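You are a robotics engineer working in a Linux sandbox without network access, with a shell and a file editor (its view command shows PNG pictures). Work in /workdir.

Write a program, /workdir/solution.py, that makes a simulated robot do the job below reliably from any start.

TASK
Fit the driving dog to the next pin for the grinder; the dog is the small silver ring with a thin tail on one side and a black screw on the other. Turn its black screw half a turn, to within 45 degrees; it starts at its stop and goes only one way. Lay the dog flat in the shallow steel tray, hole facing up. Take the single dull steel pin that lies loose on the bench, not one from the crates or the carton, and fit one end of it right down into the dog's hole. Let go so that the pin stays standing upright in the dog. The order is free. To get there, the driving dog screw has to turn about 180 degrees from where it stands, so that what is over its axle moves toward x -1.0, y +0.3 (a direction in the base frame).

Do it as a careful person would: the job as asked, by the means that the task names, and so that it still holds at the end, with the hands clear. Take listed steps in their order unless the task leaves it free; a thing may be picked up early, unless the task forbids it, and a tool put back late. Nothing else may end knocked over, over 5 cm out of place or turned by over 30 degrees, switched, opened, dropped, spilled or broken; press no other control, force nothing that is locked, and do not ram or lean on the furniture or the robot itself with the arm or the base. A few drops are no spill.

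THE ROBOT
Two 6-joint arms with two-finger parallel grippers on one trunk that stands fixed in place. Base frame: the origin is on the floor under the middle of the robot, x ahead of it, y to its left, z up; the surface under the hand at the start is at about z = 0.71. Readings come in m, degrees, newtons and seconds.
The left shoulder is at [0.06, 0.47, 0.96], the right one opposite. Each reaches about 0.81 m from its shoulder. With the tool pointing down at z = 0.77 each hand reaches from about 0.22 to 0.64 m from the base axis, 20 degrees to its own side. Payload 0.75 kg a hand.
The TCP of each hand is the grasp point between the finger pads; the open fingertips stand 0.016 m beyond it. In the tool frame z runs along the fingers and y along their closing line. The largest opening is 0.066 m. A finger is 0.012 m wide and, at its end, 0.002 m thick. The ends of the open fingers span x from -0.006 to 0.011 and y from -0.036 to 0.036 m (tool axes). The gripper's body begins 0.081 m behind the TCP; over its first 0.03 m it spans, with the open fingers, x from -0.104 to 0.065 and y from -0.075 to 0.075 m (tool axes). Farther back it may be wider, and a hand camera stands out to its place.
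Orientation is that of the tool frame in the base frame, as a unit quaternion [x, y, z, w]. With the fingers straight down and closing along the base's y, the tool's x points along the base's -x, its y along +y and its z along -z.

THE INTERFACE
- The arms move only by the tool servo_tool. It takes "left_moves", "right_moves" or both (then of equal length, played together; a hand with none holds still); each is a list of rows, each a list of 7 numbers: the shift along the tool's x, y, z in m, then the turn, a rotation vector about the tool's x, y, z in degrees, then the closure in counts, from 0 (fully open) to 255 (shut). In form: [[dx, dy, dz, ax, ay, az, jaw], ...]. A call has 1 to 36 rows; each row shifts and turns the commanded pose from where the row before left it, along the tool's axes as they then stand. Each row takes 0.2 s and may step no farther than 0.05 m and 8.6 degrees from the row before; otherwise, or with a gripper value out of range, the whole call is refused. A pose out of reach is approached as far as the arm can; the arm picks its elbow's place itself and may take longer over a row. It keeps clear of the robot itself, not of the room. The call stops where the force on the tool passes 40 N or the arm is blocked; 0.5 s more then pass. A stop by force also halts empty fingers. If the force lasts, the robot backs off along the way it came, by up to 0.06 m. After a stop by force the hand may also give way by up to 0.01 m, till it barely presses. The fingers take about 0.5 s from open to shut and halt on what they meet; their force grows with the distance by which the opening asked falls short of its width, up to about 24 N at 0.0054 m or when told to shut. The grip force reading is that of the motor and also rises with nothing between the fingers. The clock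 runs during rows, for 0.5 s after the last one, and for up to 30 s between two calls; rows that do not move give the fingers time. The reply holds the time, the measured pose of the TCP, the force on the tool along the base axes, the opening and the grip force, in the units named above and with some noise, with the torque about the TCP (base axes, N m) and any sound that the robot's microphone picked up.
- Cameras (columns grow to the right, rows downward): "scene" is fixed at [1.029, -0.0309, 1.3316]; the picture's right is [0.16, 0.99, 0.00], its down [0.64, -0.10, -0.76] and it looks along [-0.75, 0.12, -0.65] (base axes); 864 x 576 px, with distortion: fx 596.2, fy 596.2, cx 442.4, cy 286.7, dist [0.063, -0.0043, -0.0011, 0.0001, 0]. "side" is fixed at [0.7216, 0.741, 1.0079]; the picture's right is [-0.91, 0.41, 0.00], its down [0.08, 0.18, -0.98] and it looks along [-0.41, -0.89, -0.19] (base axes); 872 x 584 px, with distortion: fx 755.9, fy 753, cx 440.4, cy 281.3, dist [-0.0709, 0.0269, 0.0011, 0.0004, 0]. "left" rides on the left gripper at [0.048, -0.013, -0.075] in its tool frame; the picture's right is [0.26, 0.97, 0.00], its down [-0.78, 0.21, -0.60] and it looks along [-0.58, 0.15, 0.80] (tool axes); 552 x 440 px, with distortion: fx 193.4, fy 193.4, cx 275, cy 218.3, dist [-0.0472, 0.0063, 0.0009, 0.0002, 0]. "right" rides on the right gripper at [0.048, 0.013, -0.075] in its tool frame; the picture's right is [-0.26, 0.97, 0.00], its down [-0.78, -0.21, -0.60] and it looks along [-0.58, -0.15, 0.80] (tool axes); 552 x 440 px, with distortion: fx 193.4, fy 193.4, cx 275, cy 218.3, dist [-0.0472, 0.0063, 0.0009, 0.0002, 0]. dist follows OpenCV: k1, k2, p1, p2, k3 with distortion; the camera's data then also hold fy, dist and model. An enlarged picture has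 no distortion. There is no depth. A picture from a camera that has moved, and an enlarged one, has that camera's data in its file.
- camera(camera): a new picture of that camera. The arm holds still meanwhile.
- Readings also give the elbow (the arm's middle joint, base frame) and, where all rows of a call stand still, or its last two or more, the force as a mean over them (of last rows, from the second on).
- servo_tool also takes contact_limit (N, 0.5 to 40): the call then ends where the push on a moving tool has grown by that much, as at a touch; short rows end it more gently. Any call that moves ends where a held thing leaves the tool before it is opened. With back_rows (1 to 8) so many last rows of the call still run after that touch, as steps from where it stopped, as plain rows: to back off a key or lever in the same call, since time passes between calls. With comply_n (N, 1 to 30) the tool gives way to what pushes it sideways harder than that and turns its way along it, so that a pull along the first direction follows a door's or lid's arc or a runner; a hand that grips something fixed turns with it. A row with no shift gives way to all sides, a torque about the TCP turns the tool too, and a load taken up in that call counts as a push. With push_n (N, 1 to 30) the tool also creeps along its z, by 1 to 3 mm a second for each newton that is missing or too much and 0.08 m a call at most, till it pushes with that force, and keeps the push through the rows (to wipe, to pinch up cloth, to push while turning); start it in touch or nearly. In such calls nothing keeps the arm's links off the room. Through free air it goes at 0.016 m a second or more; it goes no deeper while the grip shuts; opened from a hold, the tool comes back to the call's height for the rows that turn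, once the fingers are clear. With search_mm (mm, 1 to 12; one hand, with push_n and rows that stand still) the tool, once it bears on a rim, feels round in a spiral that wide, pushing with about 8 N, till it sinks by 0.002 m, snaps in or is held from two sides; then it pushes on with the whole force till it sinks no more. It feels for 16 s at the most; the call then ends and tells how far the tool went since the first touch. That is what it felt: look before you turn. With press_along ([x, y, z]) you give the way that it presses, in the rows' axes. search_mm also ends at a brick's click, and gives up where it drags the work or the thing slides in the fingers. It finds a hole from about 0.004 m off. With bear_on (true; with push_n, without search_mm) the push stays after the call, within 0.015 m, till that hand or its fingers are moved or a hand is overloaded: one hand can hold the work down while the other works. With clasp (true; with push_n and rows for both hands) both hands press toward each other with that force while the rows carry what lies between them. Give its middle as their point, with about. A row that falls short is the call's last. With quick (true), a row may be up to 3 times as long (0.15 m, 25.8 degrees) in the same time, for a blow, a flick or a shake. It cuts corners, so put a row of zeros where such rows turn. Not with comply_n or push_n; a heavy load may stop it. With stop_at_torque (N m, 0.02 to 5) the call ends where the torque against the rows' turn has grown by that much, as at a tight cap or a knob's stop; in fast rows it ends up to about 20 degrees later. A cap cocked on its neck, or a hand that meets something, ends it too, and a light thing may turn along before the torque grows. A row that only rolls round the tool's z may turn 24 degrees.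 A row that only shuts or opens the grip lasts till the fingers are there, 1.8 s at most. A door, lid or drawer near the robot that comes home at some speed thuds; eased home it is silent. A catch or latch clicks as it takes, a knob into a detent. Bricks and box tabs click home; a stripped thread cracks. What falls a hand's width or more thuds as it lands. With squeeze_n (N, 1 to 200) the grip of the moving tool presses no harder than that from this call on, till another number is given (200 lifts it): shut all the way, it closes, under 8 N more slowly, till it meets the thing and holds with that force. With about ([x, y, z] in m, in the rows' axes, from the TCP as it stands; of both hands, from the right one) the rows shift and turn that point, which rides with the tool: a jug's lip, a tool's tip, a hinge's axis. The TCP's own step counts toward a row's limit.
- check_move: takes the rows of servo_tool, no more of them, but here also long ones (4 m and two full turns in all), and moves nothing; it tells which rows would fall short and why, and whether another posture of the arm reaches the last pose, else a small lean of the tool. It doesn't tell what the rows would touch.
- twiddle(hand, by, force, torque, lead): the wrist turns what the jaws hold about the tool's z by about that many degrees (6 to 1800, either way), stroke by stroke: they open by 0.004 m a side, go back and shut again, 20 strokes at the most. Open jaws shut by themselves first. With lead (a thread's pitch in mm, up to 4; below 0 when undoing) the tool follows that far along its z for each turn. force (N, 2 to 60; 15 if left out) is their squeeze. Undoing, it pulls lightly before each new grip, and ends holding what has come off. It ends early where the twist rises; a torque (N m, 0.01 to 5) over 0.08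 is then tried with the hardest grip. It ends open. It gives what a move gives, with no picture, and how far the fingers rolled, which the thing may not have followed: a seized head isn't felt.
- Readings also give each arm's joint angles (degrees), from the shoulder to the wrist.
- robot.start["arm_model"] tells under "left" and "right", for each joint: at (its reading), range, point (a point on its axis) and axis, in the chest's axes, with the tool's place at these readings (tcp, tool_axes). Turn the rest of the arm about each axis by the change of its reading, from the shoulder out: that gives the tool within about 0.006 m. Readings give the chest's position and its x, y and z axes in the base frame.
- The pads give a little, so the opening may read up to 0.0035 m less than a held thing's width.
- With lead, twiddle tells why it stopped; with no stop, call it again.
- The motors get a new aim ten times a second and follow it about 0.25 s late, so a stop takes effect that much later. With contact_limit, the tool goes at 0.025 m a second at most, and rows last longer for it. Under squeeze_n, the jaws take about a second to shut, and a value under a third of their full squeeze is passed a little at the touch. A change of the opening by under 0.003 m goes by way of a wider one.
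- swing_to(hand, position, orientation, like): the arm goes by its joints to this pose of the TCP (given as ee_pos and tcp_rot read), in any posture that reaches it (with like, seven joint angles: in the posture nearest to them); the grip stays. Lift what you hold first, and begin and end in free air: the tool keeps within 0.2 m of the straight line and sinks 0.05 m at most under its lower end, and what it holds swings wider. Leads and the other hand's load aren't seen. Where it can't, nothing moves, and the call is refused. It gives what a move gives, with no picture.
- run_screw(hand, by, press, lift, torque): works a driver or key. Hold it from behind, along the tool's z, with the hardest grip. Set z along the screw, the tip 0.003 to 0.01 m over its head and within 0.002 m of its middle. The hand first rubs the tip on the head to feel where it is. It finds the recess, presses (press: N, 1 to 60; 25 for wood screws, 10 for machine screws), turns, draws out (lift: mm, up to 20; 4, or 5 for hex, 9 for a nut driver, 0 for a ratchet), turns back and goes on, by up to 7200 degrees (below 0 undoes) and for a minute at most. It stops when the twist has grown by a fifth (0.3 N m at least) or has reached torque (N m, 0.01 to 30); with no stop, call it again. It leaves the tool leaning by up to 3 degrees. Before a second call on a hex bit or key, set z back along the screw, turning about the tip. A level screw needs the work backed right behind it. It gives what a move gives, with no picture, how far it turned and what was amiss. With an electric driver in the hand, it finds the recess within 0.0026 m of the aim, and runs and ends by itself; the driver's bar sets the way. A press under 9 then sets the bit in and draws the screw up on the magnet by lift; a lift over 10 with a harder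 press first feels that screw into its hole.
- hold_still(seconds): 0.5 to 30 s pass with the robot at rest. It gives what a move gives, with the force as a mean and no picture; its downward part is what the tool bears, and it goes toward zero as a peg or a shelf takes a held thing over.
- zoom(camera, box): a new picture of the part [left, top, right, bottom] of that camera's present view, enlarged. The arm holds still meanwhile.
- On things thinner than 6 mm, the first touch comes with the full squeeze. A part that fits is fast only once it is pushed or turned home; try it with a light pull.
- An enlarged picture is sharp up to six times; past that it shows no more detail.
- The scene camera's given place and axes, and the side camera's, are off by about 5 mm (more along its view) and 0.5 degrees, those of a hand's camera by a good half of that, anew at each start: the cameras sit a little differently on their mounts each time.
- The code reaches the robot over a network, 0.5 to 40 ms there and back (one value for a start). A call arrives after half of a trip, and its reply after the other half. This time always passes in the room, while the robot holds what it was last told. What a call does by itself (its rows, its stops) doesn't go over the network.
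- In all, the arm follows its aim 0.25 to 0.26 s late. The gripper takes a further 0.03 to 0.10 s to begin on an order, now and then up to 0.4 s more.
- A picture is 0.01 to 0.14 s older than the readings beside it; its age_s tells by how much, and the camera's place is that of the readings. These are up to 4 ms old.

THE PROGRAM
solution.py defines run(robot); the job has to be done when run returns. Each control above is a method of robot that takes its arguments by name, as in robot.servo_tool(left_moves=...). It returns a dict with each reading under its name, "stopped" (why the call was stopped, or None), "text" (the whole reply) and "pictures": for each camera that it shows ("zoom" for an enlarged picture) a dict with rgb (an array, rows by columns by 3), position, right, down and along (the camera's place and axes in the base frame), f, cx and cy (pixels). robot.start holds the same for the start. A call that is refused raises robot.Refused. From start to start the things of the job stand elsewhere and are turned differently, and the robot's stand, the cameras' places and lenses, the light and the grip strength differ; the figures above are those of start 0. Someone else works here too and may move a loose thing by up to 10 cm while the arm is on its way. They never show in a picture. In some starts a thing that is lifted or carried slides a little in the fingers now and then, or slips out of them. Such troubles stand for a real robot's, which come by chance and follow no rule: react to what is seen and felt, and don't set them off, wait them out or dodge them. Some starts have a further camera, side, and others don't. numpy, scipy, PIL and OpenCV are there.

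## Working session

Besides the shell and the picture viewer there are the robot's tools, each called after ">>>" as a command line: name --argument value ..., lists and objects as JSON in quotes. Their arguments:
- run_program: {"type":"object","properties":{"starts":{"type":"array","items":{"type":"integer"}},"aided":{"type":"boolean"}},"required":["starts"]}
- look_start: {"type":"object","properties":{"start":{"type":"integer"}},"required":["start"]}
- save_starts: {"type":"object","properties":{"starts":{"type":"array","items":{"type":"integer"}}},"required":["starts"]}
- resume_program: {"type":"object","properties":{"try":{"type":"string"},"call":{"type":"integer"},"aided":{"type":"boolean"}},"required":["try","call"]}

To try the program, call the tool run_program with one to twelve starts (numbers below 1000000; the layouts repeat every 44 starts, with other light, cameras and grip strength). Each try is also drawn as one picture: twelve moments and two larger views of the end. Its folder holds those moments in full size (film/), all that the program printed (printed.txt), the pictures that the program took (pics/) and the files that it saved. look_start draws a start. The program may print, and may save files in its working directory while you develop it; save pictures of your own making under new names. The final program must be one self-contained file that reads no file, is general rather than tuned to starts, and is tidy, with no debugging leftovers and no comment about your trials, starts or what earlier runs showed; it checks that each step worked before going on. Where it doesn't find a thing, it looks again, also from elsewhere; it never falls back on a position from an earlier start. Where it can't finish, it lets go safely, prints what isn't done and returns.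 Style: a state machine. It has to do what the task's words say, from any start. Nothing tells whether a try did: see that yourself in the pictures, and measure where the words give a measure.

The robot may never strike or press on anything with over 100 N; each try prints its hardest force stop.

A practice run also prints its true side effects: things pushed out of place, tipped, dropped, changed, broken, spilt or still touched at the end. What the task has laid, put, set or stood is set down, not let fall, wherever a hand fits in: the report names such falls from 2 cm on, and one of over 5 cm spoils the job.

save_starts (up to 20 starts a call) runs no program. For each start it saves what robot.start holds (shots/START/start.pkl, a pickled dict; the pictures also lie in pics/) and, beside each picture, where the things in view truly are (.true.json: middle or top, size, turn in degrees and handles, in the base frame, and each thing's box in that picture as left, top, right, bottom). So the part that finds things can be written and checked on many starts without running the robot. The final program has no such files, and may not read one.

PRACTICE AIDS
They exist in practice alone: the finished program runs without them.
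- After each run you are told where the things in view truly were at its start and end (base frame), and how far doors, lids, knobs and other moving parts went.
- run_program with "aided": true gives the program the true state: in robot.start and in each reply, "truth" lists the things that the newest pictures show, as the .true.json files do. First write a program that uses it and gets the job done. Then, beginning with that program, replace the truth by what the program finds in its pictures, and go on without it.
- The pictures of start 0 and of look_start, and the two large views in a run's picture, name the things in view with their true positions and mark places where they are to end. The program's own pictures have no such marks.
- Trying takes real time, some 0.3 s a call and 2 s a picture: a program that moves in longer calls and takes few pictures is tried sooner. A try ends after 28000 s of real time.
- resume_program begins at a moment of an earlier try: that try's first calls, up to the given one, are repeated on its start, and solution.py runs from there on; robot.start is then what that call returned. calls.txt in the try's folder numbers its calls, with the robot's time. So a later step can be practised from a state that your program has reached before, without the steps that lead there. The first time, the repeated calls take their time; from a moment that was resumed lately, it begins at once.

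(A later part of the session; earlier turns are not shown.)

```bash
cd /workdir/dev; cat eyes.py; cat plan.py
```

```text
from arm import *

# --------------------------------------------------------------------------- looking


class World:
    """A Kalman filter over the joints' biases, the scene camera's error, the bench's height and what rests on it."""

    SLOTS = {"left": slice(0, 6), "right": slice(6, 12), "scene": slice(12, 18), "bench": slice(18, 19),
             DOG: slice(19, 22), PIN: slice(22, 25), TRAY: slice(25, 28)}
    JOINT_DOUBT = [1.5, 0.8, 1.2, 2.5, 2.0, 2.5]

    def __init__(self, arms, scene):
        self.arms, self.scene = arms, scene.frame
        self.doubt = np.diag(np.array(self.JOINT_DOUBT * 2 + [9] * 3 + [0.6] * 3 + [2] + [300] * 9) ** 2)
        self.bench = BENCH
        self.resting, self.vacated, self.letdowns, self.bins = {}, [], [], red_bins(scene)
        for side, arm in arms.items():
            H = np.zeros((3, len(self.doubt)))
            H[:, self.SLOTS[side]] = arm.chain.jacobian(arm.joints)[:3]
            self.absorb(H, np.zeros(3), 36 * np.eye(3))

    @property
    def hole(self):
        return apply(self.resting[DOG], DOG.REST * EZ)

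    def camera(self, name):
        return self.scene if name == "scene" else self.arms[name].pose @ self.arms[name].mount

    def boxes(self, *without):
        return [box.moved(T) for model, T in self.resting.items() if model not in without for box in model.boxes]

    def beyond_known(self, points):
        """How far points lie outside the part of the bench that the things have shown to be there."""
        known = np.vstack([apply(T, 0.6 * model.bounds) for model, T in self.vacated + list(self.resting.items())])
        sides = ConvexHull(known[:, :2]).equations
        return (points[..., :2] @ sides[:, :2].T + sides[:, 2]).max(axis=-1)

    def in_tray(self, points, slack=0.0):
        return TRAY in self.resting and TRAY.depth_inside(apply(inv(self.resting[TRAY]), points)).min() > -slack

    def lying(self, model, T):
        """The pose of a thing lying flat beneath a given one."""
        floor = TRAY.FLOOR if model is not TRAY and self.in_tray(T[:3, 3]) else 0
        return flat(T[0, 3], T[1, 3], self.bench + floor + model.REST, heading(T[:3, 0]))

    def assume(self, model, T, doubt=300):
        slot = self.SLOTS[model]
        self.doubt[slot], self.doubt[:, slot] = 0, 0
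        self.doubt[slot, slot] = doubt ** 2 * np.eye(3)
        self.resting[model] = T

    def forget(self, model):
        """Give up a belief; what is found at the same place again counts for less."""
        self.letdowns.append((model, self.resting.pop(model)))

    def distrust(self, model, T):
        return 0.1 * sum(other is model and gap(T, before)[0] < 0.03 for other, before in self.letdowns)

    def absorb(self, H, miss, noise):
        gain = self.doubt @ H.T @ np.linalg.inv(H @ self.doubt @ H.T + noise)
        keep = np.eye(len(gain)) - gain @ H
        self.doubt = keep @ self.doubt @ keep.T + gain @ noise @ gain.T
        change = {name: (gain @ miss)[slot] for name, slot in self.SLOTS.items()}
        for side, arm in self.arms.items():
            arm.chain.bias += change[side]
        self.scene = pose(change["scene"][:3] / 1000) @ turn(change["scene"][3:], self.scene[:3, 3]) @ self.scene
        self.bench += change["bench"][0] / 1000
        for model, T in self.resting.items():
            x, y, yaw = change[model]
            self.resting[model] = pose(np.array([x, y, change["bench"][0]]) / 1000) @ T @ turn(yaw * EZ)

    def leverage(self, camera, model, place):
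        """How the filter's unknowns show in a camera's sighting of a thing."""
        H = np.zeros((6, len(self.doubt)))
        if camera == "scene":
            lever = np.radians(np.cross(np.eye(3), 1000 * (place - self.scene[:3, 3])).T)
            H[:, self.SLOTS[camera]] = np.block([[np.eye(3), lever], [np.zeros((3, 3)), np.eye(3)]])
        else:
            H[:, self.SLOTS[camera]] = self.arms[camera].chain.jacobian(self.arms[camera].joints, place)
        H[[0, 1, 5], self.SLOTS[model]] = -np.eye(3)
        H[2, self.SLOTS["bench"]] = -1
        return H

    def scatter(self, camera, model):
        """By how many millimetres and degrees a camera may see a resting thing off its believed pose."""
        H = self.leverage(camera, model, self.resting[model][:3, 3])
        spread = np.sqrt(np.diag(H @ self.doubt @ H.T))
        return 3 + spread[:3].max(), 0.5 + spread[3:5].max()

    def sight(self, camera, model, fit):
        """Take in a sighting of a thing that lies flat. False, and nothing changes, if it can't be lying so."""
        ray = 1000 * (fit.pose - self.camera(camera))[:3, 3]
        noise = 4 * fit.covariance + np.diag([0.8] * 3 + [0.4] * 3) ** 2
        noise[:3, :3] += 0.008 ** 2 * np.outer(ray, ray)
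        if model is TRAY:
            noise *= 5 / fit.seen ** 2
        if model is PIN:
            noise[3:, 3:] += 1e4 * np.outer(fit.pose[:3, 0], fit.pose[:3, 0])
        H = self.leverage(camera, model, fit.pose[:3, 3])
        record(self, camera, model, fit)
        before = self.doubt.copy(), dict(self.resting)
        self.doubt[self.SLOTS[camera], self.SLOTS[camera]] += 0.08 ** 2 * np.eye(6)
        for moved in [False] * (model in self.resting) + [True] * bool(fit.seen > 0.7):
            if moved:
                self.assume(model, self.lying(model, fit.pose))
            miss = offset(fit.pose, self.resting[model])
            surprise = miss @ np.linalg.solve(H @ self.doubt @ H.T + noise, miss)
            trace("      sight", camera, model.name, miss, round(surprise, 1))
            if surprise < (16 if moved else 30):
                self.absorb(H, miss, noise)
                return True
        self.doubt, self.resting = before
        return False


class Eyes:
    """Takes pictures and finds the things in them."""

    def __init__(self, robot, arms, world):
        self.robot, self.arms, self.world = robot, arms, world
        self.wide = {name: View.of(robot.start["pictures"][name]) for name in ("scene", "left", "right")}

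    def screens(self, *without):
        fingers = [solid.moved(arm.pose) for arm in self.arms.values() for solid in Fingers(arm.opening).solids]
        loads = [box.moved(arm.held) for arm in self.arms.values() if arm.load and arm.load not in without
                 for box in arm.load.boxes]
        return [solid.grown(0.0008) for solid in fingers + loads + self.world.boxes(*without)]

    def covers(self, camera, points):
        """The share of some points that lie in a camera's field."""
        wide = self.wide[camera]
        wide.frame = self.world.camera(camera)
        return wide.holds(wide.project(points)).mean()

    def zoom(self, camera, points, margin):
        """An enlarged picture of some points with a margin (m) round them."""
        wide = self.wide[camera]
        wide.frame = self.world.camera(camera)
        pixels = wide.project(points)
        pad = margin * wide.focus / max((points.mean(axis=0) - wide.eye) @ wide.frame[:3, 2], 0.03)
        low, high = np.clip([pixels.min(axis=0) - pad, pixels.max(axis=0) + pad], 0, wide.size)
        size = wide.size * np.clip(((high - low) / wide.size).max(), 1 / 7, 0.99)
        low = np.clip((low + high - size) / 2, 0, wide.size - size)
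        reply = self.robot.zoom(camera=camera, box=[int(v) for v in (*low, *(low + size))])
        view = View.of(reply["pictures"]["zoom"])
        view.frame = wide.frame
        return view

    def fit_mount(self, arm):
        """Place a hand's camera by the fingertips in its picture."""
        fingers = Fingers(arm.opening)
        view = self.zoom(arm.side, apply(arm.pose, fingers.bounds), 0.012)
        fit = locate(view, fingers, arm.pose, (3, 3, 3, 0.3, 0.3, 0.3), 0.01)
        show("fingers", view, fingers, arm.pose, fit)
        if fit.quality > 0.5:
            arm.mount = inv(fit.pose) @ view.frame
        return fit.quality > 0.5

    def examine(self, camera, model, guess, millimetres, degrees, any_yaw=False):
        """The fit of a thing near a guess in an enlarged picture, or None if it doesn't show there."""
        if self.covers(camera, apply(guess, model.bounds)) < 0.4:
            return None
        reach = 0.012 + 0.002 * millimetres
        view = self.zoom(camera, apply(guess, model.bounds), reach)
        view.screens = self.screens(model)
        spread = [millimetres] * 3 + [0.01 if model is PIN else degrees, degrees, 3 if model in self.world.resting or any_yaw else degrees]
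        fit = locate(view, model, guess, spread, reach, yaws=range(0, 360, 12) if any_yaw else (0,))
        if model is PIN:
            fit = fit._replace(quality=fit.quality - 0.7 * refine(view, Overrun(), fit.pose, fit.pose, [0.01] * 6, [0.8]).quality)
        show(f"{camera} {model.name}", view, model, guess, fit)
        return fit if fit.quality > model.SURE and fit.seen > 0.3 else None

    def look(self, camera, model):
        """Whether a thing lies about where it is believed to; the sighting is taken in."""
        fit = self.examine(camera, model, self.world.resting[model], *self.world.scatter(camera, model), model is DOG)
        return bool(fit) and self.world.sight(camera, model, fit)

    def find(self, camera, models):
        """Search all of the bench that a camera shows."""
        view = View.of(self.robot.camera(camera=camera)["pictures"][camera])
        millimetres, degrees = (14, 0.8) if camera == "scene" else (10, 2.5)
        for model in models:
            view.frame, view.screens = self.world.camera(camera), self.screens(model)
            rated = []
            for score, guess in candidates(view, model):
                trace("   candidate", model.name, round(score, 2), guess[:3, 3] * 1000, heading(guess[:3, 0]))
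                if fit := self.examine(camera, model, guess, millimetres, degrees, model is DOG):
                    trust = fit.quality - model.SURE - self.world.distrust(model, fit.pose)
                    if trust > 0:
                        rated.append((score + trust, fit))
                    if trust > 0.15 and fit.seen > 0.8:
                        break
            for _, fit in sorted(rated, key=lambda item: -item[0]):
                if self.world.sight(camera, model, fit):
                    break

    def gauge(self, pin, end):
        """Where one end of the upright pin is from the dog's hole, and the pin's axis, by all cameras that show both."""
        dog, hole = self.world.resting[DOG], self.world.hole
        expected = apply(pin, end * EX) - hole
        normals, values, errors = list(np.eye(3)), list(expected), [0.01, 0.01, 0.003]
        planes = [0.03 * pin[:3, 1], 0.03 * pin[:3, 2]]
        for camera in self.wide:
            points = np.vstack([apply(dog, DOG.bounds), apply(pin, np.outer((0.03, end), EX))])
            if self.covers(camera, np.array([hole, hole + expected])) < 1:
                continue
            view = self.zoom(camera, points, 0.012)
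            view.screens = self.screens(PIN)
            stick = locate(view, PIN, pin, (5, 5, 5, 0.01, 2, 2), 0.015)
            show(camera + " stick", view, PIN, pin, stick)
            view.screens = self.screens(PIN, DOG) + [PIN.solids[0].grown(0.0005).moved(stick.pose)]
            ring = locate(view, DOG, dog, (5, 5, 5, 1, 1, 5), 0.015)
            show(camera + " ring", view, DOG, dog, ring)
            if stick.quality < 0.4 or ring.quality < 0.35 or min(stick.seen, ring.seen) < 0.2:
                continue
            seen = swing(apply(ring.pose, DOG.REST * EZ) - view.eye, hole - view.eye, view.eye) @ stick.pose
            ray = apply(seen, end * EX) - view.eye
            across = unit(np.cross(seen[:3, 0], ray))
            pixel = np.linalg.norm(ray) / view.focus[0]
            for normal, error in ((across, 0.00005 + 0.4 * pixel), (unit(np.cross(ray, across)), 0.0002 + pixel)):
                normals.append(normal)
                values.append(normal @ (view.eye - hole))
                errors.append(error)
            planes.append(unit(np.cross(stick.pose[:3, 0], stick.pose[:3, 3] - view.eye)))
        if len(planes) < 3:
            return None
        axis = np.linalg.svd(np.array(planes))[2][-1]
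        place = consensus(np.array(normals), np.array(values), np.array(errors))
        trace("   gauge", 1000 * place, "expected", 1000 * expected, "residuals", 1000 * (np.array(normals) @ place - values)[3:], "lean", np.degrees(axis[:2] * np.sign(axis[2])), np.degrees(np.array(planes)[2:] @ axis))
        return place, axis * np.sign(axis @ pin[:3, 0])
from eyes import *
from itertools import product

# --------------------------------------------------------------------------- planning

Grips = namedtuple("Grips", "poses cost working")
Choice = namedtuple("Choice", "cost index joints")
Pick = namedtuple("Pick", "cost arm model grip working joints")
SPARE = 0.014
LIFT = 0.04


def grip(model, bearing, tilt, lean=0, along=0.0):
    """The tool's pose on a lying thing, in the thing's frame, with the fingertips just clear of the ground."""
    T = turn(bearing * EZ) @ pose(along * EX) @ turn(lean * EX) @ turn((180 - tilt) * EY) @ pose((-0.0025, 0, -0.009))
    return raised(T, 0.0012 - model.REST - apply(T, Fingers(model.WIDTH).skin())[:, 2].min())


def grip_table(model, working, other):
    """Working grips suit the job's next step; the others serve to shift a thing. Rows end in a cost."""
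    rows = working + other
    return Grips(np.array([grip(model, *row[:-1]) for row in rows]), np.array([row[-1] for row in rows]),
                 np.arange(len(rows)) < len(working))


GRIPS = {
    DOG: grip_table(DOG, [(b, t, abs(b) / 30 + abs(t - 40) / 20) for b, t in product(range(-30, 31, 15), (30, 40, 50))],
                    [(end + b, t, abs(b) / 30 + abs(t - 20) / 40)
                     for end, b, t in product((0, 180), range(-30, 31, 15), (-20, 0, 15, 30, 45))]),
    PIN: grip_table(PIN, [(end, t, s, a, (30 + t) / 8 + abs(s) / 6 + 50 * (a + 0.008)) for end, t, s, a in
                          product((0, 180), (-30, -22, -15), range(-16, 17, 8), (-0.008, 0.01, 0.025))],
                    [(end, t, s, a, abs(t) / 60 + (s / 8) ** 2 + 70 * abs(a)) for end, t, s, a in
                     product((0, 180), (-30, -15, 0, 15, 30, 45), range(-24, 25, 8), (-0.025, 0, 0.025))]),
}


def approach(T):
    """From the first look to the lift: the poses of a pick at T. A thing is put down by the same in reverse."""
    return np.stack([backed(T, 0.08), backed(T, 0.028), T, raised(T, LIFT)], -3)


def on_screw(roll, back=0.0):
    """The tool's pose on the screw's head, in the dog's frame."""
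    return pose((0.0405 + back, 0, 0)) @ turn(-90 * EY) @ turn((180 + roll) * EZ) @ pose((-0.0028, 0, 0))


def upright(foot, bearing):
    """The pin standing with its +x end at a point, for a hand that comes along a bearing."""
    return pose(foot + PIN.HALF * EZ) @ turn((bearing + 180) * EZ) @ turn(90 * EY)


def squared(grasp):
    """The pin's pose in the hand, with its +x end on the camera's side and its y across the fingers."""
    x = grasp[:3, 0] * np.sign(grasp[0, 0])
    z = unit(np.cross(EY, x))
    return pose(grasp[:3, 3], np.column_stack([x, np.cross(z, x), z]))


def cheapest(cost, joints):
    if cost.size and np.isfinite(cost.min()):
        index = np.unravel_index(cost.argmin(), cost.shape)
        return Choice(cost[index], index, joints[index])
    return None


def clearance(points, margins, solids):
    """For each set of points, how far beyond their margins they stay from the boxes."""
    planes = np.array([solid.planes for solid in solids], np.float32).swapaxes(0, 1)
    sets = points.reshape(-1, *points.shape[-2:]).astype(np.float32)
    least = np.empty(len(sets))
    for first in range(0, len(sets), 200):
        part = sets[first:first + 200]
        distance = (planes[..., :3] @ part.reshape(-1, 3).T + planes[..., 3:]).max(axis=0).min(axis=0)
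        least[first:first + 200] = (distance.reshape(part.shape[:2]) - margins).min(axis=1)
    return least.reshape(points.shape[:-2])


def nearness(room):
    return np.where(room > 0, 0.01 / (abs(room) + 0.005), np.inf)


class Planner:
    """Chooses among sampled grips, places and ways by reach and clearance. What can't be done costs infinitely."""

    BASE_PLATE = Solid.box((-0.3, STAND_FRONT), (-0.62, 0.62), (0.74, 0.84))
    SHIFT_COST = 7

    def __init__(self, arms, world):
        self.arms, self.world = list(arms.values()), world

    def obstacles(self, *without):
        return [self.BASE_PLATE] + self.world.bins + self.world.boxes(*without)

    def rate(self, arm, courses, opening, solids, headroom=-0.004):
        """The cost of each run of poses, and the joints to begin it with."""
        joints = arm.chain.inverse(courses)
        room = arm.chain.room(joints).min(axis=-2)
        bend = abs(joints[..., 4]).min(axis=-2)
        smooth = abs(np.diff(joints, axis=-3)).max(axis=(-3, -1), initial=0) < 60
        first = joints[..., 0, :, :]
        both = 10 / np.maximum(room, 1) + (12 / np.maximum(bend, 1)) ** 2 + abs(first - arm.joints).sum(axis=-1) / 300
        both[(room < 1.5) | (bend < 5) | ~smooth] = np.inf
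        cost = both.min(axis=-1)
        reached = np.isfinite(cost)
        points, margins = arm.body(courses[reached].astype(np.float32), opening)
        grounded = (points[..., 2] - margins).min(axis=(-2, -1)) < self.world.bench + headroom
        cost[reached] += np.where(grounded, np.inf, nearness(clearance(points, margins, solids).min(axis=-1)))
        return cost, np.where((both[..., 0] <= both[..., 1])[..., None], first[..., 0, :], first[..., 1, :])

    def picking(self, arm, model, tools):
        return self.rate(arm, approach(tools), model.WIDTH + SPARE, self.obstacles(model))

    def placing(self, arm, model, tools):
        return self.rate(arm, approach(tools)[..., ::-1, :, :], model.WIDTH + SPARE, self.obstacles(model))

    def inserting(self, arm, holes, grasps):
        """Cost and joints for each hole, bearing and grasp of the pin; and the bearings."""
        aside = np.arange(-45, 46, 15)
        bearings = heading((holes - arm.chain.shoulder).T)[:, None] + aside
        pins = np.array([[upright(hole, bearing) for bearing in row] for hole, row in zip(holes, bearings)])
        tools = pins[:, :, None] @ np.linalg.inv(grasps)
        seated = raised(tools, -2 * DOG.REST)
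        courses = np.stack([raised(tools, 0.03), seated, backed(seated, 0.05)], -3)
        cost, joints = self.rate(arm, courses, PIN.WIDTH + SPARE, self.obstacles(PIN, DOG))
        return cost + abs(aside)[:, None] / 20, joints, bearings

    def pin_grips(self, arm, holes):
        """For each hole, what it costs to fit the pin with each of its working grips."""
        grasps = np.array([squared(inv(T)) for T in GRIPS[PIN].poses[GRIPS[PIN].working]])
        kinds, which = np.unique(grasps[:, 0].round(2), axis=0, return_index=True, return_inverse=True)[1:]
        return self.inserting(arm, holes, grasps[kinds])[0].min(axis=1)[:, which.ravel()]

    def berths(self):
        """Poses of the dog in the tray, with what the pin will then cost."""
        tray, grips = self.world.resting[TRAY], GRIPS[PIN]
        middles = corners(np.linspace(-0.07, 0.07, 9), np.linspace(-0.036, 0.036, 7), [TRAY.FLOOR + DOG.REST - TRAY.REST])
        onward = []
        for arm in self.arms:
            fetch = (self.picking(arm, PIN, self.world.resting[PIN] @ grips.poses)[0] + grips.cost)[grips.working]
            fetch = np.minimum(fetch, self.SHIFT_COST + 3 + grips.cost[grips.working])
            onward.append((self.pin_grips(arm, apply(tray, middles + DOG.REST * EZ)) + fetch).min(axis=1))
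        local = np.array([[flat(*middle, yaw) for yaw in range(0, 360, 15)] for middle in middles])
        cost = nearness(TRAY.depth_inside(apply_each(local, DOG.core)).min(axis=-1) - 0.007)
        cost += (np.min(onward, axis=0) + nearness(TRAY.depth_inside(middles) - DOG.RING))[:, None]
        usable = np.isfinite(cost)
        return tray @ local[usable], cost[usable] - cost.min()

    def onward(self, model):
        """For each arm, the cost of each working grip together with the step that it is taken for."""
        grips = GRIPS[model]
        if model is PIN:
            steps = [self.pin_grips(arm, self.world.hole[None])[0] for arm in self.arms]
        else:
            poses, cost = self.berths()
            tools = poses[:, None] @ grips.poses[grips.working]
            steps = [(self.placing(arm, DOG, tools)[0] + cost[:, None]).min(axis=0, initial=np.inf) for arm in self.arms]
        return [step + grips.cost[grips.working] for step in steps]

    def spots(self, model, onward):
        """Free poses on the bench, with what it costs to go on from each."""
        grips = GRIPS[model]
        grid = corners(np.arange(0.24, 0.62, 0.035), np.arange(-0.35, 0.36, 0.035), [self.world.bench + model.REST])
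        poses = np.array([flat(*place, yaw) for place in grid[self.world.beyond_known(grid) < 0.03]
                          for yaw in range(0, model.period, 20)])
        cores = apply_each(poses, model.core)
        cost = nearness(clearance(cores, 0.015, self.obstacles(model)))
        cost += 100 * np.maximum(self.world.beyond_known(apply_each(poses, 0.6 * model.core)).max(axis=-1), 0)
        poses, cost = poses[cost < 6], cost[cost < 6]
        tools = poses[:, None] @ grips.poses[grips.working]
        after = [(self.picking(arm, model, tools)[0] + steps).min(axis=1) for arm, steps in zip(self.arms, onward)]
        nearer = [30 + 50 * np.linalg.norm(poses[:, :3, 3] - arm.chain.shoulder, axis=1) for arm in self.arms]
        return poses, cost + np.min(after + nearer, axis=0)

    def pick(self, model):
        """The best way to take a thing: for the next step if that is handy, else to shift it first."""
        grips, onward = GRIPS[model], self.onward(model)
        reaches = [self.picking(arm, model, self.world.resting[model] @ grips.poses) for arm in self.arms]
        picks = []
        for arm, (cost, joints), steps in zip(self.arms, reaches, onward):
            if best := cheapest(cost[grips.working] + steps, joints):
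                picks.append(Pick(best.cost, arm, model, grips.poses[best.index], True, best.joints))
        if all(pick.cost > 2 * self.SHIFT_COST for pick in picks):
            poses, after = self.spots(model, onward)
            for arm, (cost, joints) in zip(self.arms, reaches):
                handy = np.argsort(cost + grips.cost)[:24]
                rest = self.placing(arm, model, poses[:, None] @ grips.poses[handy])[0] + after[:, None]
                if best := cheapest((cost + grips.cost)[handy] + rest.min(axis=0, initial=np.inf), joints[handy]):
                    picks.append(Pick(best.cost + self.SHIFT_COST, arm, model, grips.poses[handy][best.index], False,
                                      best.joints))
        return min(picks, key=lambda pick: pick.cost, default=None)

    def put(self, arm, poses, cost):
        """The best of some poses to put a load down at, and the joints above it."""
        handling, joints = self.placing(arm, arm.load, poses @ inv(arm.grasp))
        best = cheapest(handling + cost, joints)
        return best and (poses[best.index], best.joints)

    def turning(self, arm, dogs, degrees):
        """Cost and joints of turning the screw for each pose of the dog and each first roll; and those rolls."""
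        rolls = np.arange(-130, -49, 20)
        local = np.array([[on_screw(roll + 90, 0.06), on_screw(roll + 45, 0.02)]
                          + [on_screw(roll + s * degrees) for s in np.linspace(0, 1, 5)] for roll in rolls])
        cost, joints = self.rate(arm, dogs[:, None, None] @ local, 0.035, self.obstacles(), 0.003)
        return cost + abs(rolls + 90) / 60, joints, rolls

    def meeting(self, holder, degrees):
        """The holder's joints that offer the screw to the other hand, low over the bench."""
        toward = np.sign(holder.partner.chain.shoulder[1])
        places = corners(np.arange(0.3, 0.55, 0.06), np.arange(-0.21, 0.22, 0.07), (0.05, 0.07, 0.11))
        attitudes = np.array([turn(toward * yaw * EZ) @ turn(-pitch * EY)
                              for yaw, pitch in product(range(50, 131, 20), (15, 25, 35))])
        dogs = np.vstack([raised(pose(place), self.world.bench) @ attitudes for place in places])
        cost, joints = self.rate(holder, dogs[:, None] @ inv(holder.grasp), DOG.WIDTH, self.obstacles())
        cost += nearness(clearance(apply_each(dogs, DOG.core), 0.012, self.obstacles()))
        cost += 30 * dogs[:, 2, 3] + 30 * np.maximum(self.world.beyond_known(dogs[:, :3, 3]) + 0.015, 0)
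        beneath = dogs[:, None, :3, 3] * (1, 1, 0) + self.world.bench * EZ
        cost += 0.03 / np.maximum(clearance(beneath, 0, self.obstacles()), 0.015)
        held = np.isfinite(cost)
        cost[held] += self.turning(holder.partner, dogs[held], degrees)[0].min(axis=1)
        return cheapest(cost, joints)

    def viewpoint(self, arm, target, elevation):
        """Joints from which a hand's camera looks down on a point, from its own side."""
        rows = np.array(list(product(range(-30, 31, 15), (-8, 0, 8), (5, 18, 30), np.arange(0.22, 0.56, 0.04))))
        bearing = heading(target - arm.chain.shoulder)
        tools = np.array([backed(flat(*target, bearing + aside) @ turn((90 + elevation + steeper) * EY), distance)
                          @ turn(squint * EY) @ pose(-arm.mount[:3, 3]) for aside, steeper, squint, distance in rows])
        keep_off = Solid.box((-0.06, 0.06), (-0.06, 0.06), (0, 0.2)).moved(flat(*target, bearing))
        cost, joints = self.rate(arm, tools[:, None], WIDEST, self.obstacles() + arm.partner.boxes() + [keep_off], 0.06)
        return cheapest(cost + abs(rows) @ (0.02, 0.03, 0, 5), joints)

    def route(self, arm, goal):
        """Joint stations to a goal that keep clear of everything and lead the tool the straightest way."""
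        solids = self.obstacles() + arm.partner.boxes()
        shares = (1 - np.cos(np.linspace(0, np.pi, int(abs(goal - arm.joints).max() / 6) + 8))) / 2
        plain = arm.joints + np.outer(shares, goal - arm.joints)
        swung = np.array([arm.chain.forward(q)[:3, 3] for q in plain])
        straight = swung[0] + np.outer(shares, swung[-1] - swung[0])
        arch = np.outer(np.sqrt(4 * shares * (1 - shares)), EZ)
        ways = [straight + slack * (swung - straight) + height * arch
                for slack, height in product((0, 0.5, 1), (0, 0.025, 0.05, 0.09, 0.15, 0.25))]
        for way in sorted(ways, key=lambda way: np.linalg.norm(way - straight, axis=1).max()):
            stations = np.array([arm.chain.carry(place, q) for place, q in zip(way, plain)])
            checked = np.insert(stations, range(1, len(stations)), (stations[1:] + stations[:-1]) / 2, axis=0)
            points, margins = arm.body(np.array([arm.chain.forward(q) for q in checked]), arm.opening, laden=True)
            rooms = (clearance(points, margins, solids), (points[..., 2] - margins).min(axis=1) - self.world.bench,
                     arm.chain.room(checked) / 100)
            if all(room.min() > min(0.02, room[0], room[-1]) - 0.003 for room in rooms):
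                return stations[1:]
        raise Setback(f"no clear way for the {arm.side} arm")
```

```bash
cd /workdir/dev; cat shapes.py; cat devtools.py; cat exp5.py; cat /workdir/lg.sh
```

```text
from kin import *
from scipy.spatial import ConvexHull

# --------------------------------------------------------------------------- shapes


def segment(a, b, count):
    """Sample points along a straight edge, each with its tangent."""
    a, b = np.asarray(a, float), np.asarray(b, float)
    s = (np.arange(count)[:, None] + 0.5) / count
    return np.hstack([a + s * (b - a), np.tile(unit(b - a), (count, 1))])


def circle(axis, at, radius, count):
    """Sample points round an axis through the origin, each with its tangent."""
    phase = np.linspace(0, 2 * np.pi, count, endpoint=False)[:, None]
    spoke = np.cos(phase) * EY + np.sin(phase) * np.cross(axis, EY)
    return np.hstack([at * axis + radius * spoke, np.cross(axis, spoke)])


def flanks(axis, start, end, radius, count, eye):
    """The two lines that bound a cylinder as seen from the eye."""
    across = eye - (eye @ axis) * axis
    ratio = radius / max(np.linalg.norm(across), radius)
    front = unit(across)
    side = np.cross(axis, front) * np.sqrt(1 - ratio ** 2)
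    feet = [radius * (ratio * front + sign * side) for sign in (-1, 1)]
    return np.vstack([segment(foot + start * axis, foot + end * axis, count) for foot in feet])


def corners(xs, ys, zs):
    return np.array([(x, y, z) for x in xs for y in ys for z in zs], float)


class Solid:
    """A convex body, as the half-spaces that bound it."""

    def __init__(self, planes):
        self.planes = planes

    @classmethod
    def around(cls, points):
        return cls(np.unique(ConvexHull(points).equations.round(7), axis=0))

    @classmethod
    def box(cls, *spans):
        low, high = np.sort(spans).T
        return cls(np.column_stack([np.vstack([np.eye(3), -np.eye(3)]), np.r_[-high, low]]))

    @classmethod
    def rod(cls, axis, start, end, radius, bevel=0.0):
        rings = [(start, radius - bevel), (start + bevel, radius), (end - bevel, radius), (end, radius - bevel)]
        return cls.around(np.vstack([circle(axis, at, r, 20)[:, :3] for at, r in rings])).grown(-0.0001)

    def moved(self, T):
        return Solid(self.planes @ inv(T))

    def grown(self, margin):
        return Solid(self.planes - (0, 0, 0, margin))

    def hides(self, eye, points):
        outside = points @ self.planes[:, :3].T + self.planes[:, 3]
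        rate = (eye - points) @ self.planes[:, :3].T + 1e-12
        cut = -outside / rate
        return np.where(rate < 0, cut, 0).max(axis=1, initial=0) < np.where(rate > 0, cut, 1).min(axis=1, initial=1)


class Dog:
    """Origin in the middle of the ring, x toward the screw, z along the hole."""

    name = "dog"
    RING, REST, WIDTH, WEIGHT = 0.017, 0.007, 0.034, 0.9
    TAIL, TAIL_END = 0.0035, -0.050
    HEAD, HEAD_START, HEAD_END = 0.0067, 0.023, 0.034
    period, yaw_step, SURE = 360, 8, 0.4
    bounds = corners((TAIL_END, HEAD_END), (-RING, RING), (-REST, REST))
    solids = [Solid.rod(EZ, -REST, REST, RING, 0.001), Solid.rod(EX, TAIL_END, HEAD_START, TAIL - 0.0005),
              Solid.rod(EX, HEAD_START, HEAD_END, HEAD - 0.0003)]
    boxes = [Solid.box((-RING, RING), (-RING, RING), (-REST, REST)),
             Solid.box((TAIL_END, HEAD_END), (-HEAD, HEAD), (-HEAD, HEAD))]
    core = np.vstack([circle(EZ, 0, RING, 12), segment((TAIL_END - 0.004, 0, 0), (HEAD_END + 0.006, 0, 0), 10)])[:, :3]
    rims = np.vstack([circle(EZ, s * z, r, n) for s in (-1, 1) for z, r, n in
                      ((0.007, 0.016, 36), (0.006, 0.017, 36), (0.007, 0.007, 20))]
                     + [circle(EX, TAIL_END, TAIL - 0.0005, 8), circle(EX, HEAD_START, HEAD - 0.0002, 18),
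                        circle(EX, HEAD_END, HEAD - 0.0002, 18)])
    halo = np.vstack([segment((-0.06, s * 0.018, 0), (-0.03, s * 0.018, 0), 3) for s in (-1, 1)]
                     + [segment((-0.03, s * 0.04, 0), (0.05, s * 0.04, 0), 6) for s in (-1, 1)]
                     + [segment((x, -0.012, 0), (x, 0.012, 0), 4) for x in (-0.066, 0.054)])[:, :3]

    def edges(self, eye):
        return np.vstack([self.rims, flanks(EZ, -0.006, 0.006, self.RING, 5, eye),
                          flanks(EX, self.TAIL_END + 0.001, -self.RING, self.TAIL, 12, eye),
                          flanks(EX, self.HEAD_START, self.HEAD_END, self.HEAD, 6, eye)])


class Pin:
    """Origin in the middle, x along the pin."""

    name = "pin"
    HALF, REST, WIDTH, WEIGHT = 0.075, 0.006, 0.012, 1.3
    period, yaw_step, SURE = 180, 1.5, 0.45
    bounds = corners((-HALF, HALF), (-REST, REST), (-REST, REST))
    solids = [Solid.rod(EX, -HALF, HALF, REST, 0.001)]
    boxes = [Solid.box((-HALF, HALF), (-REST, REST), (-REST, REST))]
    core = np.outer(np.linspace(-HALF, HALF, 16), EX)
    rims = np.vstack([circle(EX, x, 0.005, 16) for x in (-HALF, HALF)])
    halo = np.vstack([segment((-0.08, y, 0), (0.08, y, 0), 6) for y in (-0.03, -0.02, 0.02, 0.03)]
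                     + [segment((x, -0.012, 0), (x, 0.012, 0), 6) for x in (-0.092, 0.092)])[:, :3]

    def edges(self, eye):
        return np.vstack([self.rims, flanks(EX, 0.001 - self.HALF, self.HALF - 0.001, self.REST, 40, eye)])


class Overrun:
    """The pin's flanks carried on beyond its ends, where a real pin shows no edges."""

    solids = []

    def edges(self, eye):
        return np.vstack([flanks(EX, s * (Pin.HALF + 0.004), s * (Pin.HALF + 0.018), Pin.REST, 8, eye) for s in (-1, 1)])


class Tray:
    """Origin in the middle of the rim, x along the long side."""

    name = "tray"
    LONG, WIDE, WALL, REST, FLOOR = 0.1, 0.065, 0.003, 0.025, 0.003
    PROFILE = np.array([(0.3, -0.3), (2.6, -0.3), (0.5, -24), (3.2, -21.8), (6.2, -22)]) / 1000
    period, yaw_step, SURE = 180, 1.5, 0.45
    bounds = corners((-LONG, LONG), (-WIDE, WIDE), (-REST, 0))
    boxes = [Solid.box((-LONG, LONG), (WIDE - WALL, WIDE), (-REST, 0)),
             Solid.box((LONG - WALL, LONG), (-WIDE, WIDE), (-REST, 0))]
    boxes += [wall.moved(turn(180 * EZ)) for wall in boxes]
    solids = [wall.grown(-0.0008) for wall in boxes] + [Solid.box((-LONG, LONG), (-WIDE, WIDE), (-REST, FLOOR - REST)).grown(-0.0008)]
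    halo = circle(EZ, 0, 1, 24)[:, :3] * (0.17, 0.135, 0)

    def edges(self, eye):
        lines = []
        for inset, z in self.PROFILE:
            x, y = self.LONG - inset, self.WIDE - inset
            for s in (-1, 1):
                lines += [segment((0.008 - x, s * y, z), (x - 0.008, s * y, z), 14),
                          segment((s * x, 0.008 - y, z), (s * x, y - 0.008, z), 10)]
        return np.vstack(lines)

    def depth_inside(self, points):
        """How far points, in the tray's frame, lie within its walls."""
        return (np.array([self.LONG, self.WIDE]) - self.WALL - abs(points[..., :2])).min(axis=-1)


class Fingers:
    """The two fingers at a given opening, in the tool frame."""

    TIP = np.array([(-1.3, -0.25, 16), (8.5, -0.15, 16.2), (8.5, 1.35, 16.2), (-1.3, 1.35, 16)]) / 1000
    KNEE = np.array([(-17, 4.1, -28), (17.8, 2.75, -28), (17.8, 19.9, -28), (-17, 19.9, -28)]) / 1000
    ROOT = corners((-0.029, 0.027), (0.007, 0.026), (-0.044, -0.056))
    PARTS = [Solid.around(np.vstack([TIP, KNEE])), Solid.around(np.vstack([KNEE, ROOT]))]

    def __init__(self, opening):
        self.sides = [pose((0, s * opening / 2, 0), np.diag([1, s, 1])) for s in (-1, 1)]
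        self.solids = [part.grown(-0.0003).moved(side) for part in self.PARTS for side in self.sides]
        self.bounds = corners((-0.008, 0.012), (-opening / 2 - 0.006, opening / 2 + 0.006), (0, 0.016))

    def edges(self, eye):
        lines = [(self.TIP[0], self.TIP[1], 8)] + [(a, a + 0.5 * (b - a), 12) for a, b in zip(self.TIP, self.KNEE)]
        return np.vstack([segment(apply(side, a), apply(side, b), n) for a, b, n in lines for side in self.sides])

    def skin(self):
        points = np.vstack([*np.linspace(self.TIP, self.KNEE, 7), self.ROOT[::2]])
        return np.vstack([apply(side, points) for side in self.sides])


DOG, PIN, TRAY = Dog(), Pin(), Tray()
# development aids; stripped from the final program
import os as _os, pickle as _pickle
np.set_printoptions(precision=2, suppress=True, linewidth=200)
_out = None
_count = [0]


def trace(*a):
    global _out
    if _os.path.basename(_os.getcwd()) == "dev":
        return
    if _out is None:
        _out = open("out.txt", "w", buffering=1)
    print(*a, file=_out)


def truth_poses(things):
    T = {}
    things = {t["name"] + ("" if "centre" in t else "_top"): t for t in things or []}
    if "driving dog" in things:
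        t = things["driving dog"]
        T["dog"] = flat(*t["centre"], t["yaw"]) @ pose((0.0165, 0, 0))
    if "unground steel pin" in things:
        t = things["unground steel pin"]
        T["pin"] = flat(*t["centre"], t["yaw"])
    if "steel tray" in things:
        t = things["steel tray"]
        T["tray"] = flat(*t["centre"][:2], 0.735, t["yaw"])
    return T


def truth_text(things):
    return " ".join(f"{t['name'].split()[-1]}:{t.get('now', '')}" + (f"{t['centre']},y{t['yaw']},t{t['tilt']},{t['foot_top_z'][0]}" if "yaw" in t else "")
                    for t in things or [] if t["name"] in ("driving dog", "driving dog screw", "unground steel pin"))


def show(tag, view, model, guess, fit):
    _count[0] += 1
    _os.makedirs("v", exist_ok=True)
    name = f"v/{_count[0]:03d}_{tag.replace(' ', '_')}"
    trace(f"  [{_count[0]}] {tag} q={fit.quality:.2f} seen={fit.seen:.2f} off", offset(guess, fit.pose).round(1))
    im = (255 * (np.clip(view.image[..., ::-1], 0, 255) / 255.) ** 0.7).astype(np.uint8).copy()
    for p in view.outline(model, fit.pose)[1]:
        cv2.circle(im, tuple(int(x) for x in np.round(p * 16)), 14, (0, 0, 255), -1, cv2.LINE_AA, 4)
    cv2.imwrite(name + ".jpg", im)
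    _pickle.dump(dict(png=cv2.imencode(".png", view.image.astype(np.uint8))[1], frame=view.frame, focus=view.focus, centre=view.centre,
                      lens=view.lens, screens=[s.planes for s in view.screens], guess=guess, fit=tuple(fit),
                      truth=getattr(view, "truth", None)), open(name + ".pkl", "wb"))


_dev = dict(calls=0, robot=None, stop=None)


class _Counted:
    def __init__(self, robot):
        self._robot, self.start, self.Refused = robot, robot.start, robot.Refused

    def __getattr__(self, name):
        def call(**k):
            _dev["calls"] += 1
            return getattr(self._robot, name)(**k)
        return call


def _named():
    n = {k: v for k, v in globals().items() if isinstance(v, type) and v.__module__ == __name__ or k in ("DOG", "PIN", "TRAY", "Pick", "Fit", "Choice")}
    n.update(robot=_dev["robot"], Refused=_dev["robot"].Refused)
    return n


def _checkpoint(job, state):
    names = {id(v): k for k, v in _named().items()}
    class P(_pickle.Pickler):
        def persistent_id(self, o):
            return names.get(id(o))
    _os.makedirs("ck", exist_ok=True)
    for v in job.eyes.wide.values():
        v.image, v.slopes = None, {}
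    with open(f"ck/{_dev['calls']:04d}_{state.name}.pkl", "wb") as f:
        P(f).dump((job, state.name, _count[0], _dev["calls"]))


def _restore(data):
    import io
    names = _named()
    class U(_pickle.Unpickler):
        def persistent_load(self, k):
            return names[k]
    job, state, _count[0], _dev["calls"] = U(io.BytesIO(data)).load()
    return job, State[state]


def report(job, state):
    _checkpoint(job, state)
    if state.name == _dev["stop"]:
        raise StopIteration
    r = job.arms["left"].reply
    trace(f"== {state.name} c={_dev['calls']} t={r['time']:.0f}", {m.name: (1000 * T[:3, 3]).round().tolist() + [round(heading(T[:3, 0]))] for m, T in job.world.resting.items()},
          [a.opening for a in job.arms.values()], truth_text(r.get("truth")))
    if state.name in ("FINISH", "GIVE_UP"):
        trace("bias", [a.chain.bias for a in job.arms.values()], job.world.bench)


_sights = []


def record(world, camera, model, fit):
    arm = world.arms.get(camera)
    r = world.arms["left"].reply
    _sights.append(dict(camera=camera, model=model.name, rel=inv(world.camera(camera)) @ fit.pose, q=fit.quality, seen=fit.seen, cov=fit.covariance,
                        joints=arm and arm.joints.copy(), mount=arm and arm.mount.copy(), load=arm and arm.load and arm.load.name,
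                        truth=truth_poses(r.get("truth")).get(model.name), n=_count[0]))
    _pickle.dump(_sights, open("sights.pkl", "wb"))
def experiment(job, state):
    arm = job.holder
    def tip(): return apply(arm.held, PIN.HALF * EX)
    def aimed():
        for _ in range(4):
            arm.settle(job.over_hole(0.013), 0.002)
            (place, axis), t = job.eyes.gauge(arm.held, PIN.HALF), tip()
            job.target = t - place
            arm.grasp = inv(arm.pose) @ swing(arm.held[:3, 0], axis, t) @ arm.held
            if np.linalg.norm(place[:2]) < 0.004 and place[2] > 0.008 and angle(axis, -EZ) < 1.5:
                break
    def up():
        arm.line(raised(arm.pose, job.depth + 0.012)); job.eyes.look(arm.partner.side, DOG)
    job.eyes.look(arm.side, DOG); job.target = job.world.hole
    rng = np.random.default_rng(1)
    for rel in (90, 270):
        u = turn((job.bearing + rel) * EZ)[:3, 0]; v = np.cross(EZ, u)
        def now(): return "(%.1f %.1f %.1f)" % tuple(np.array([u, v, EZ]) @ (1000 * (tip() - t0)))
        def at(foot, tilt): return turn(tilt * v, foot) @ upright(foot, job.bearing) @ inv(arm.grasp)
        aimed(); t0 = job.target
        if np.isinf(job.planner.rate(arm, np.array([[at(t0, 0), at(t0 - 0.005 * EZ, 14)]]), PIN.WIDTH, job.planner.obstacles(PIN, DOG))[0][0]):
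            trace("# skip", rel); continue
        a = rng.uniform(0, 7); e = 0.0012 * np.array([np.cos(a), np.sin(a), 0])
        aim = t0 + e
        tail = -job.world.resting[DOG][:3, 0]
        arm.settle(at(aim - 0.003 * u + 0.006 * EZ, 14)); log = [now()]
        for ahead, aside, depth in np.array([(-3, 0, 1.5), (-1.5, 0.7, 2.5), (-0.3, -0.7, 3.5), (1, 0, 4.5)]) / 1000:
            arm.line(at(aim + ahead * u + aside * v - depth * EZ, 14), free=False); log.append(now())
        log.append("|")
        for tilt in (7, 0):
            arm.line(at(aim - 0.005 * EZ, tilt), free=False); log.append(now())
        log.append("|")
        trace("# rel", rel, "e", 1000 * np.array([e @ u, e @ v]), "tail", np.array([tail @ u, tail @ v]), *log)
        for again in range(4):
            log = []
            home = tip() * (1, 1, 0) + job.target[2] * EZ
            def go(toward, depth):
                arm.line(at(home + toward * tail - depth * EZ, 0), free=False); log.append(now())
            if again:
                go(0, 0.003); go(-0.0015, 0.003); go(-0.0015, 0.005); log.append("|")
            for step in range(6):
                before = job.depth
                if before > 0.0133: break
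                if (tip() - home) @ tail > -0.0005:
                    go(-0.0015, before - 0.0005)
                go(0.0005, before - 0.0007)
                go(0.0025, before + 0.004)
                while job.depth > before + 0.001 and job.depth < 0.0133:
                    before = job.depth
                    go(0.0035, before + 0.004)
                log.append(";")
            trace("#   ", *log, truth_text(arm.reply.get("truth"))[-5:])
        job.target = tip() * (1, 1, 0) + job.target[2] * EZ
        up()
#!/bin/bash
# compact log
sed -E "s/\{'[^}]*\}//; s/screw:[-0-9.]+ //; s/ +/ /g" runs/$1/out.txt | cut -c1-${2:-170}
```

```bash
cd /workdir; ls runs | tail -20; grep -v "^  \[" runs/034_*/out.txt | cut -c1-330 | head -40; head -5 runs/034_*/calls.txt | cut -c1-200
```

```text
025_start0
025_start14
025_start23
025_start3
025_start4
025_start40
025_start7
025_start9
026_start0
026_start4
026_start40
026_start9
027_start40
028_start40
029_start9
030_start40
031_start9
032_start40
033_start40
034_start0
   gauge [ 0.06 -2.01  9.62] expected [ 0.25  0.45 13.21] residuals [-0.06 -0.21 -0.12  0.16] lean [ 1.08 -0.36] [0. 0.]
# rel 90 e [0.78 0.91] tail [ 0.9  -0.44] (-2.7 2.0 3.3) (-2.5 -0.1 2.9) (-1.8 0.0 0.8) (-0.8 -0.9 2.0) (0.8 -1.1 0.3) | (-0.1 -1.0 2.9) (1.3 -2.2 4.7) |
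#    (-2.4 -0.8 1.3) G(4.4 -5.8 0.4) ; 0.728
      sight left dog [ 0.6   0.58 -0.55 -0.09  0.32 -0.24] 0.8
1 0.1 s zoom
2 0.6 s zoom
3 1.4 s camera
4 5.0 s zoom
5 7.5 s zoom
```

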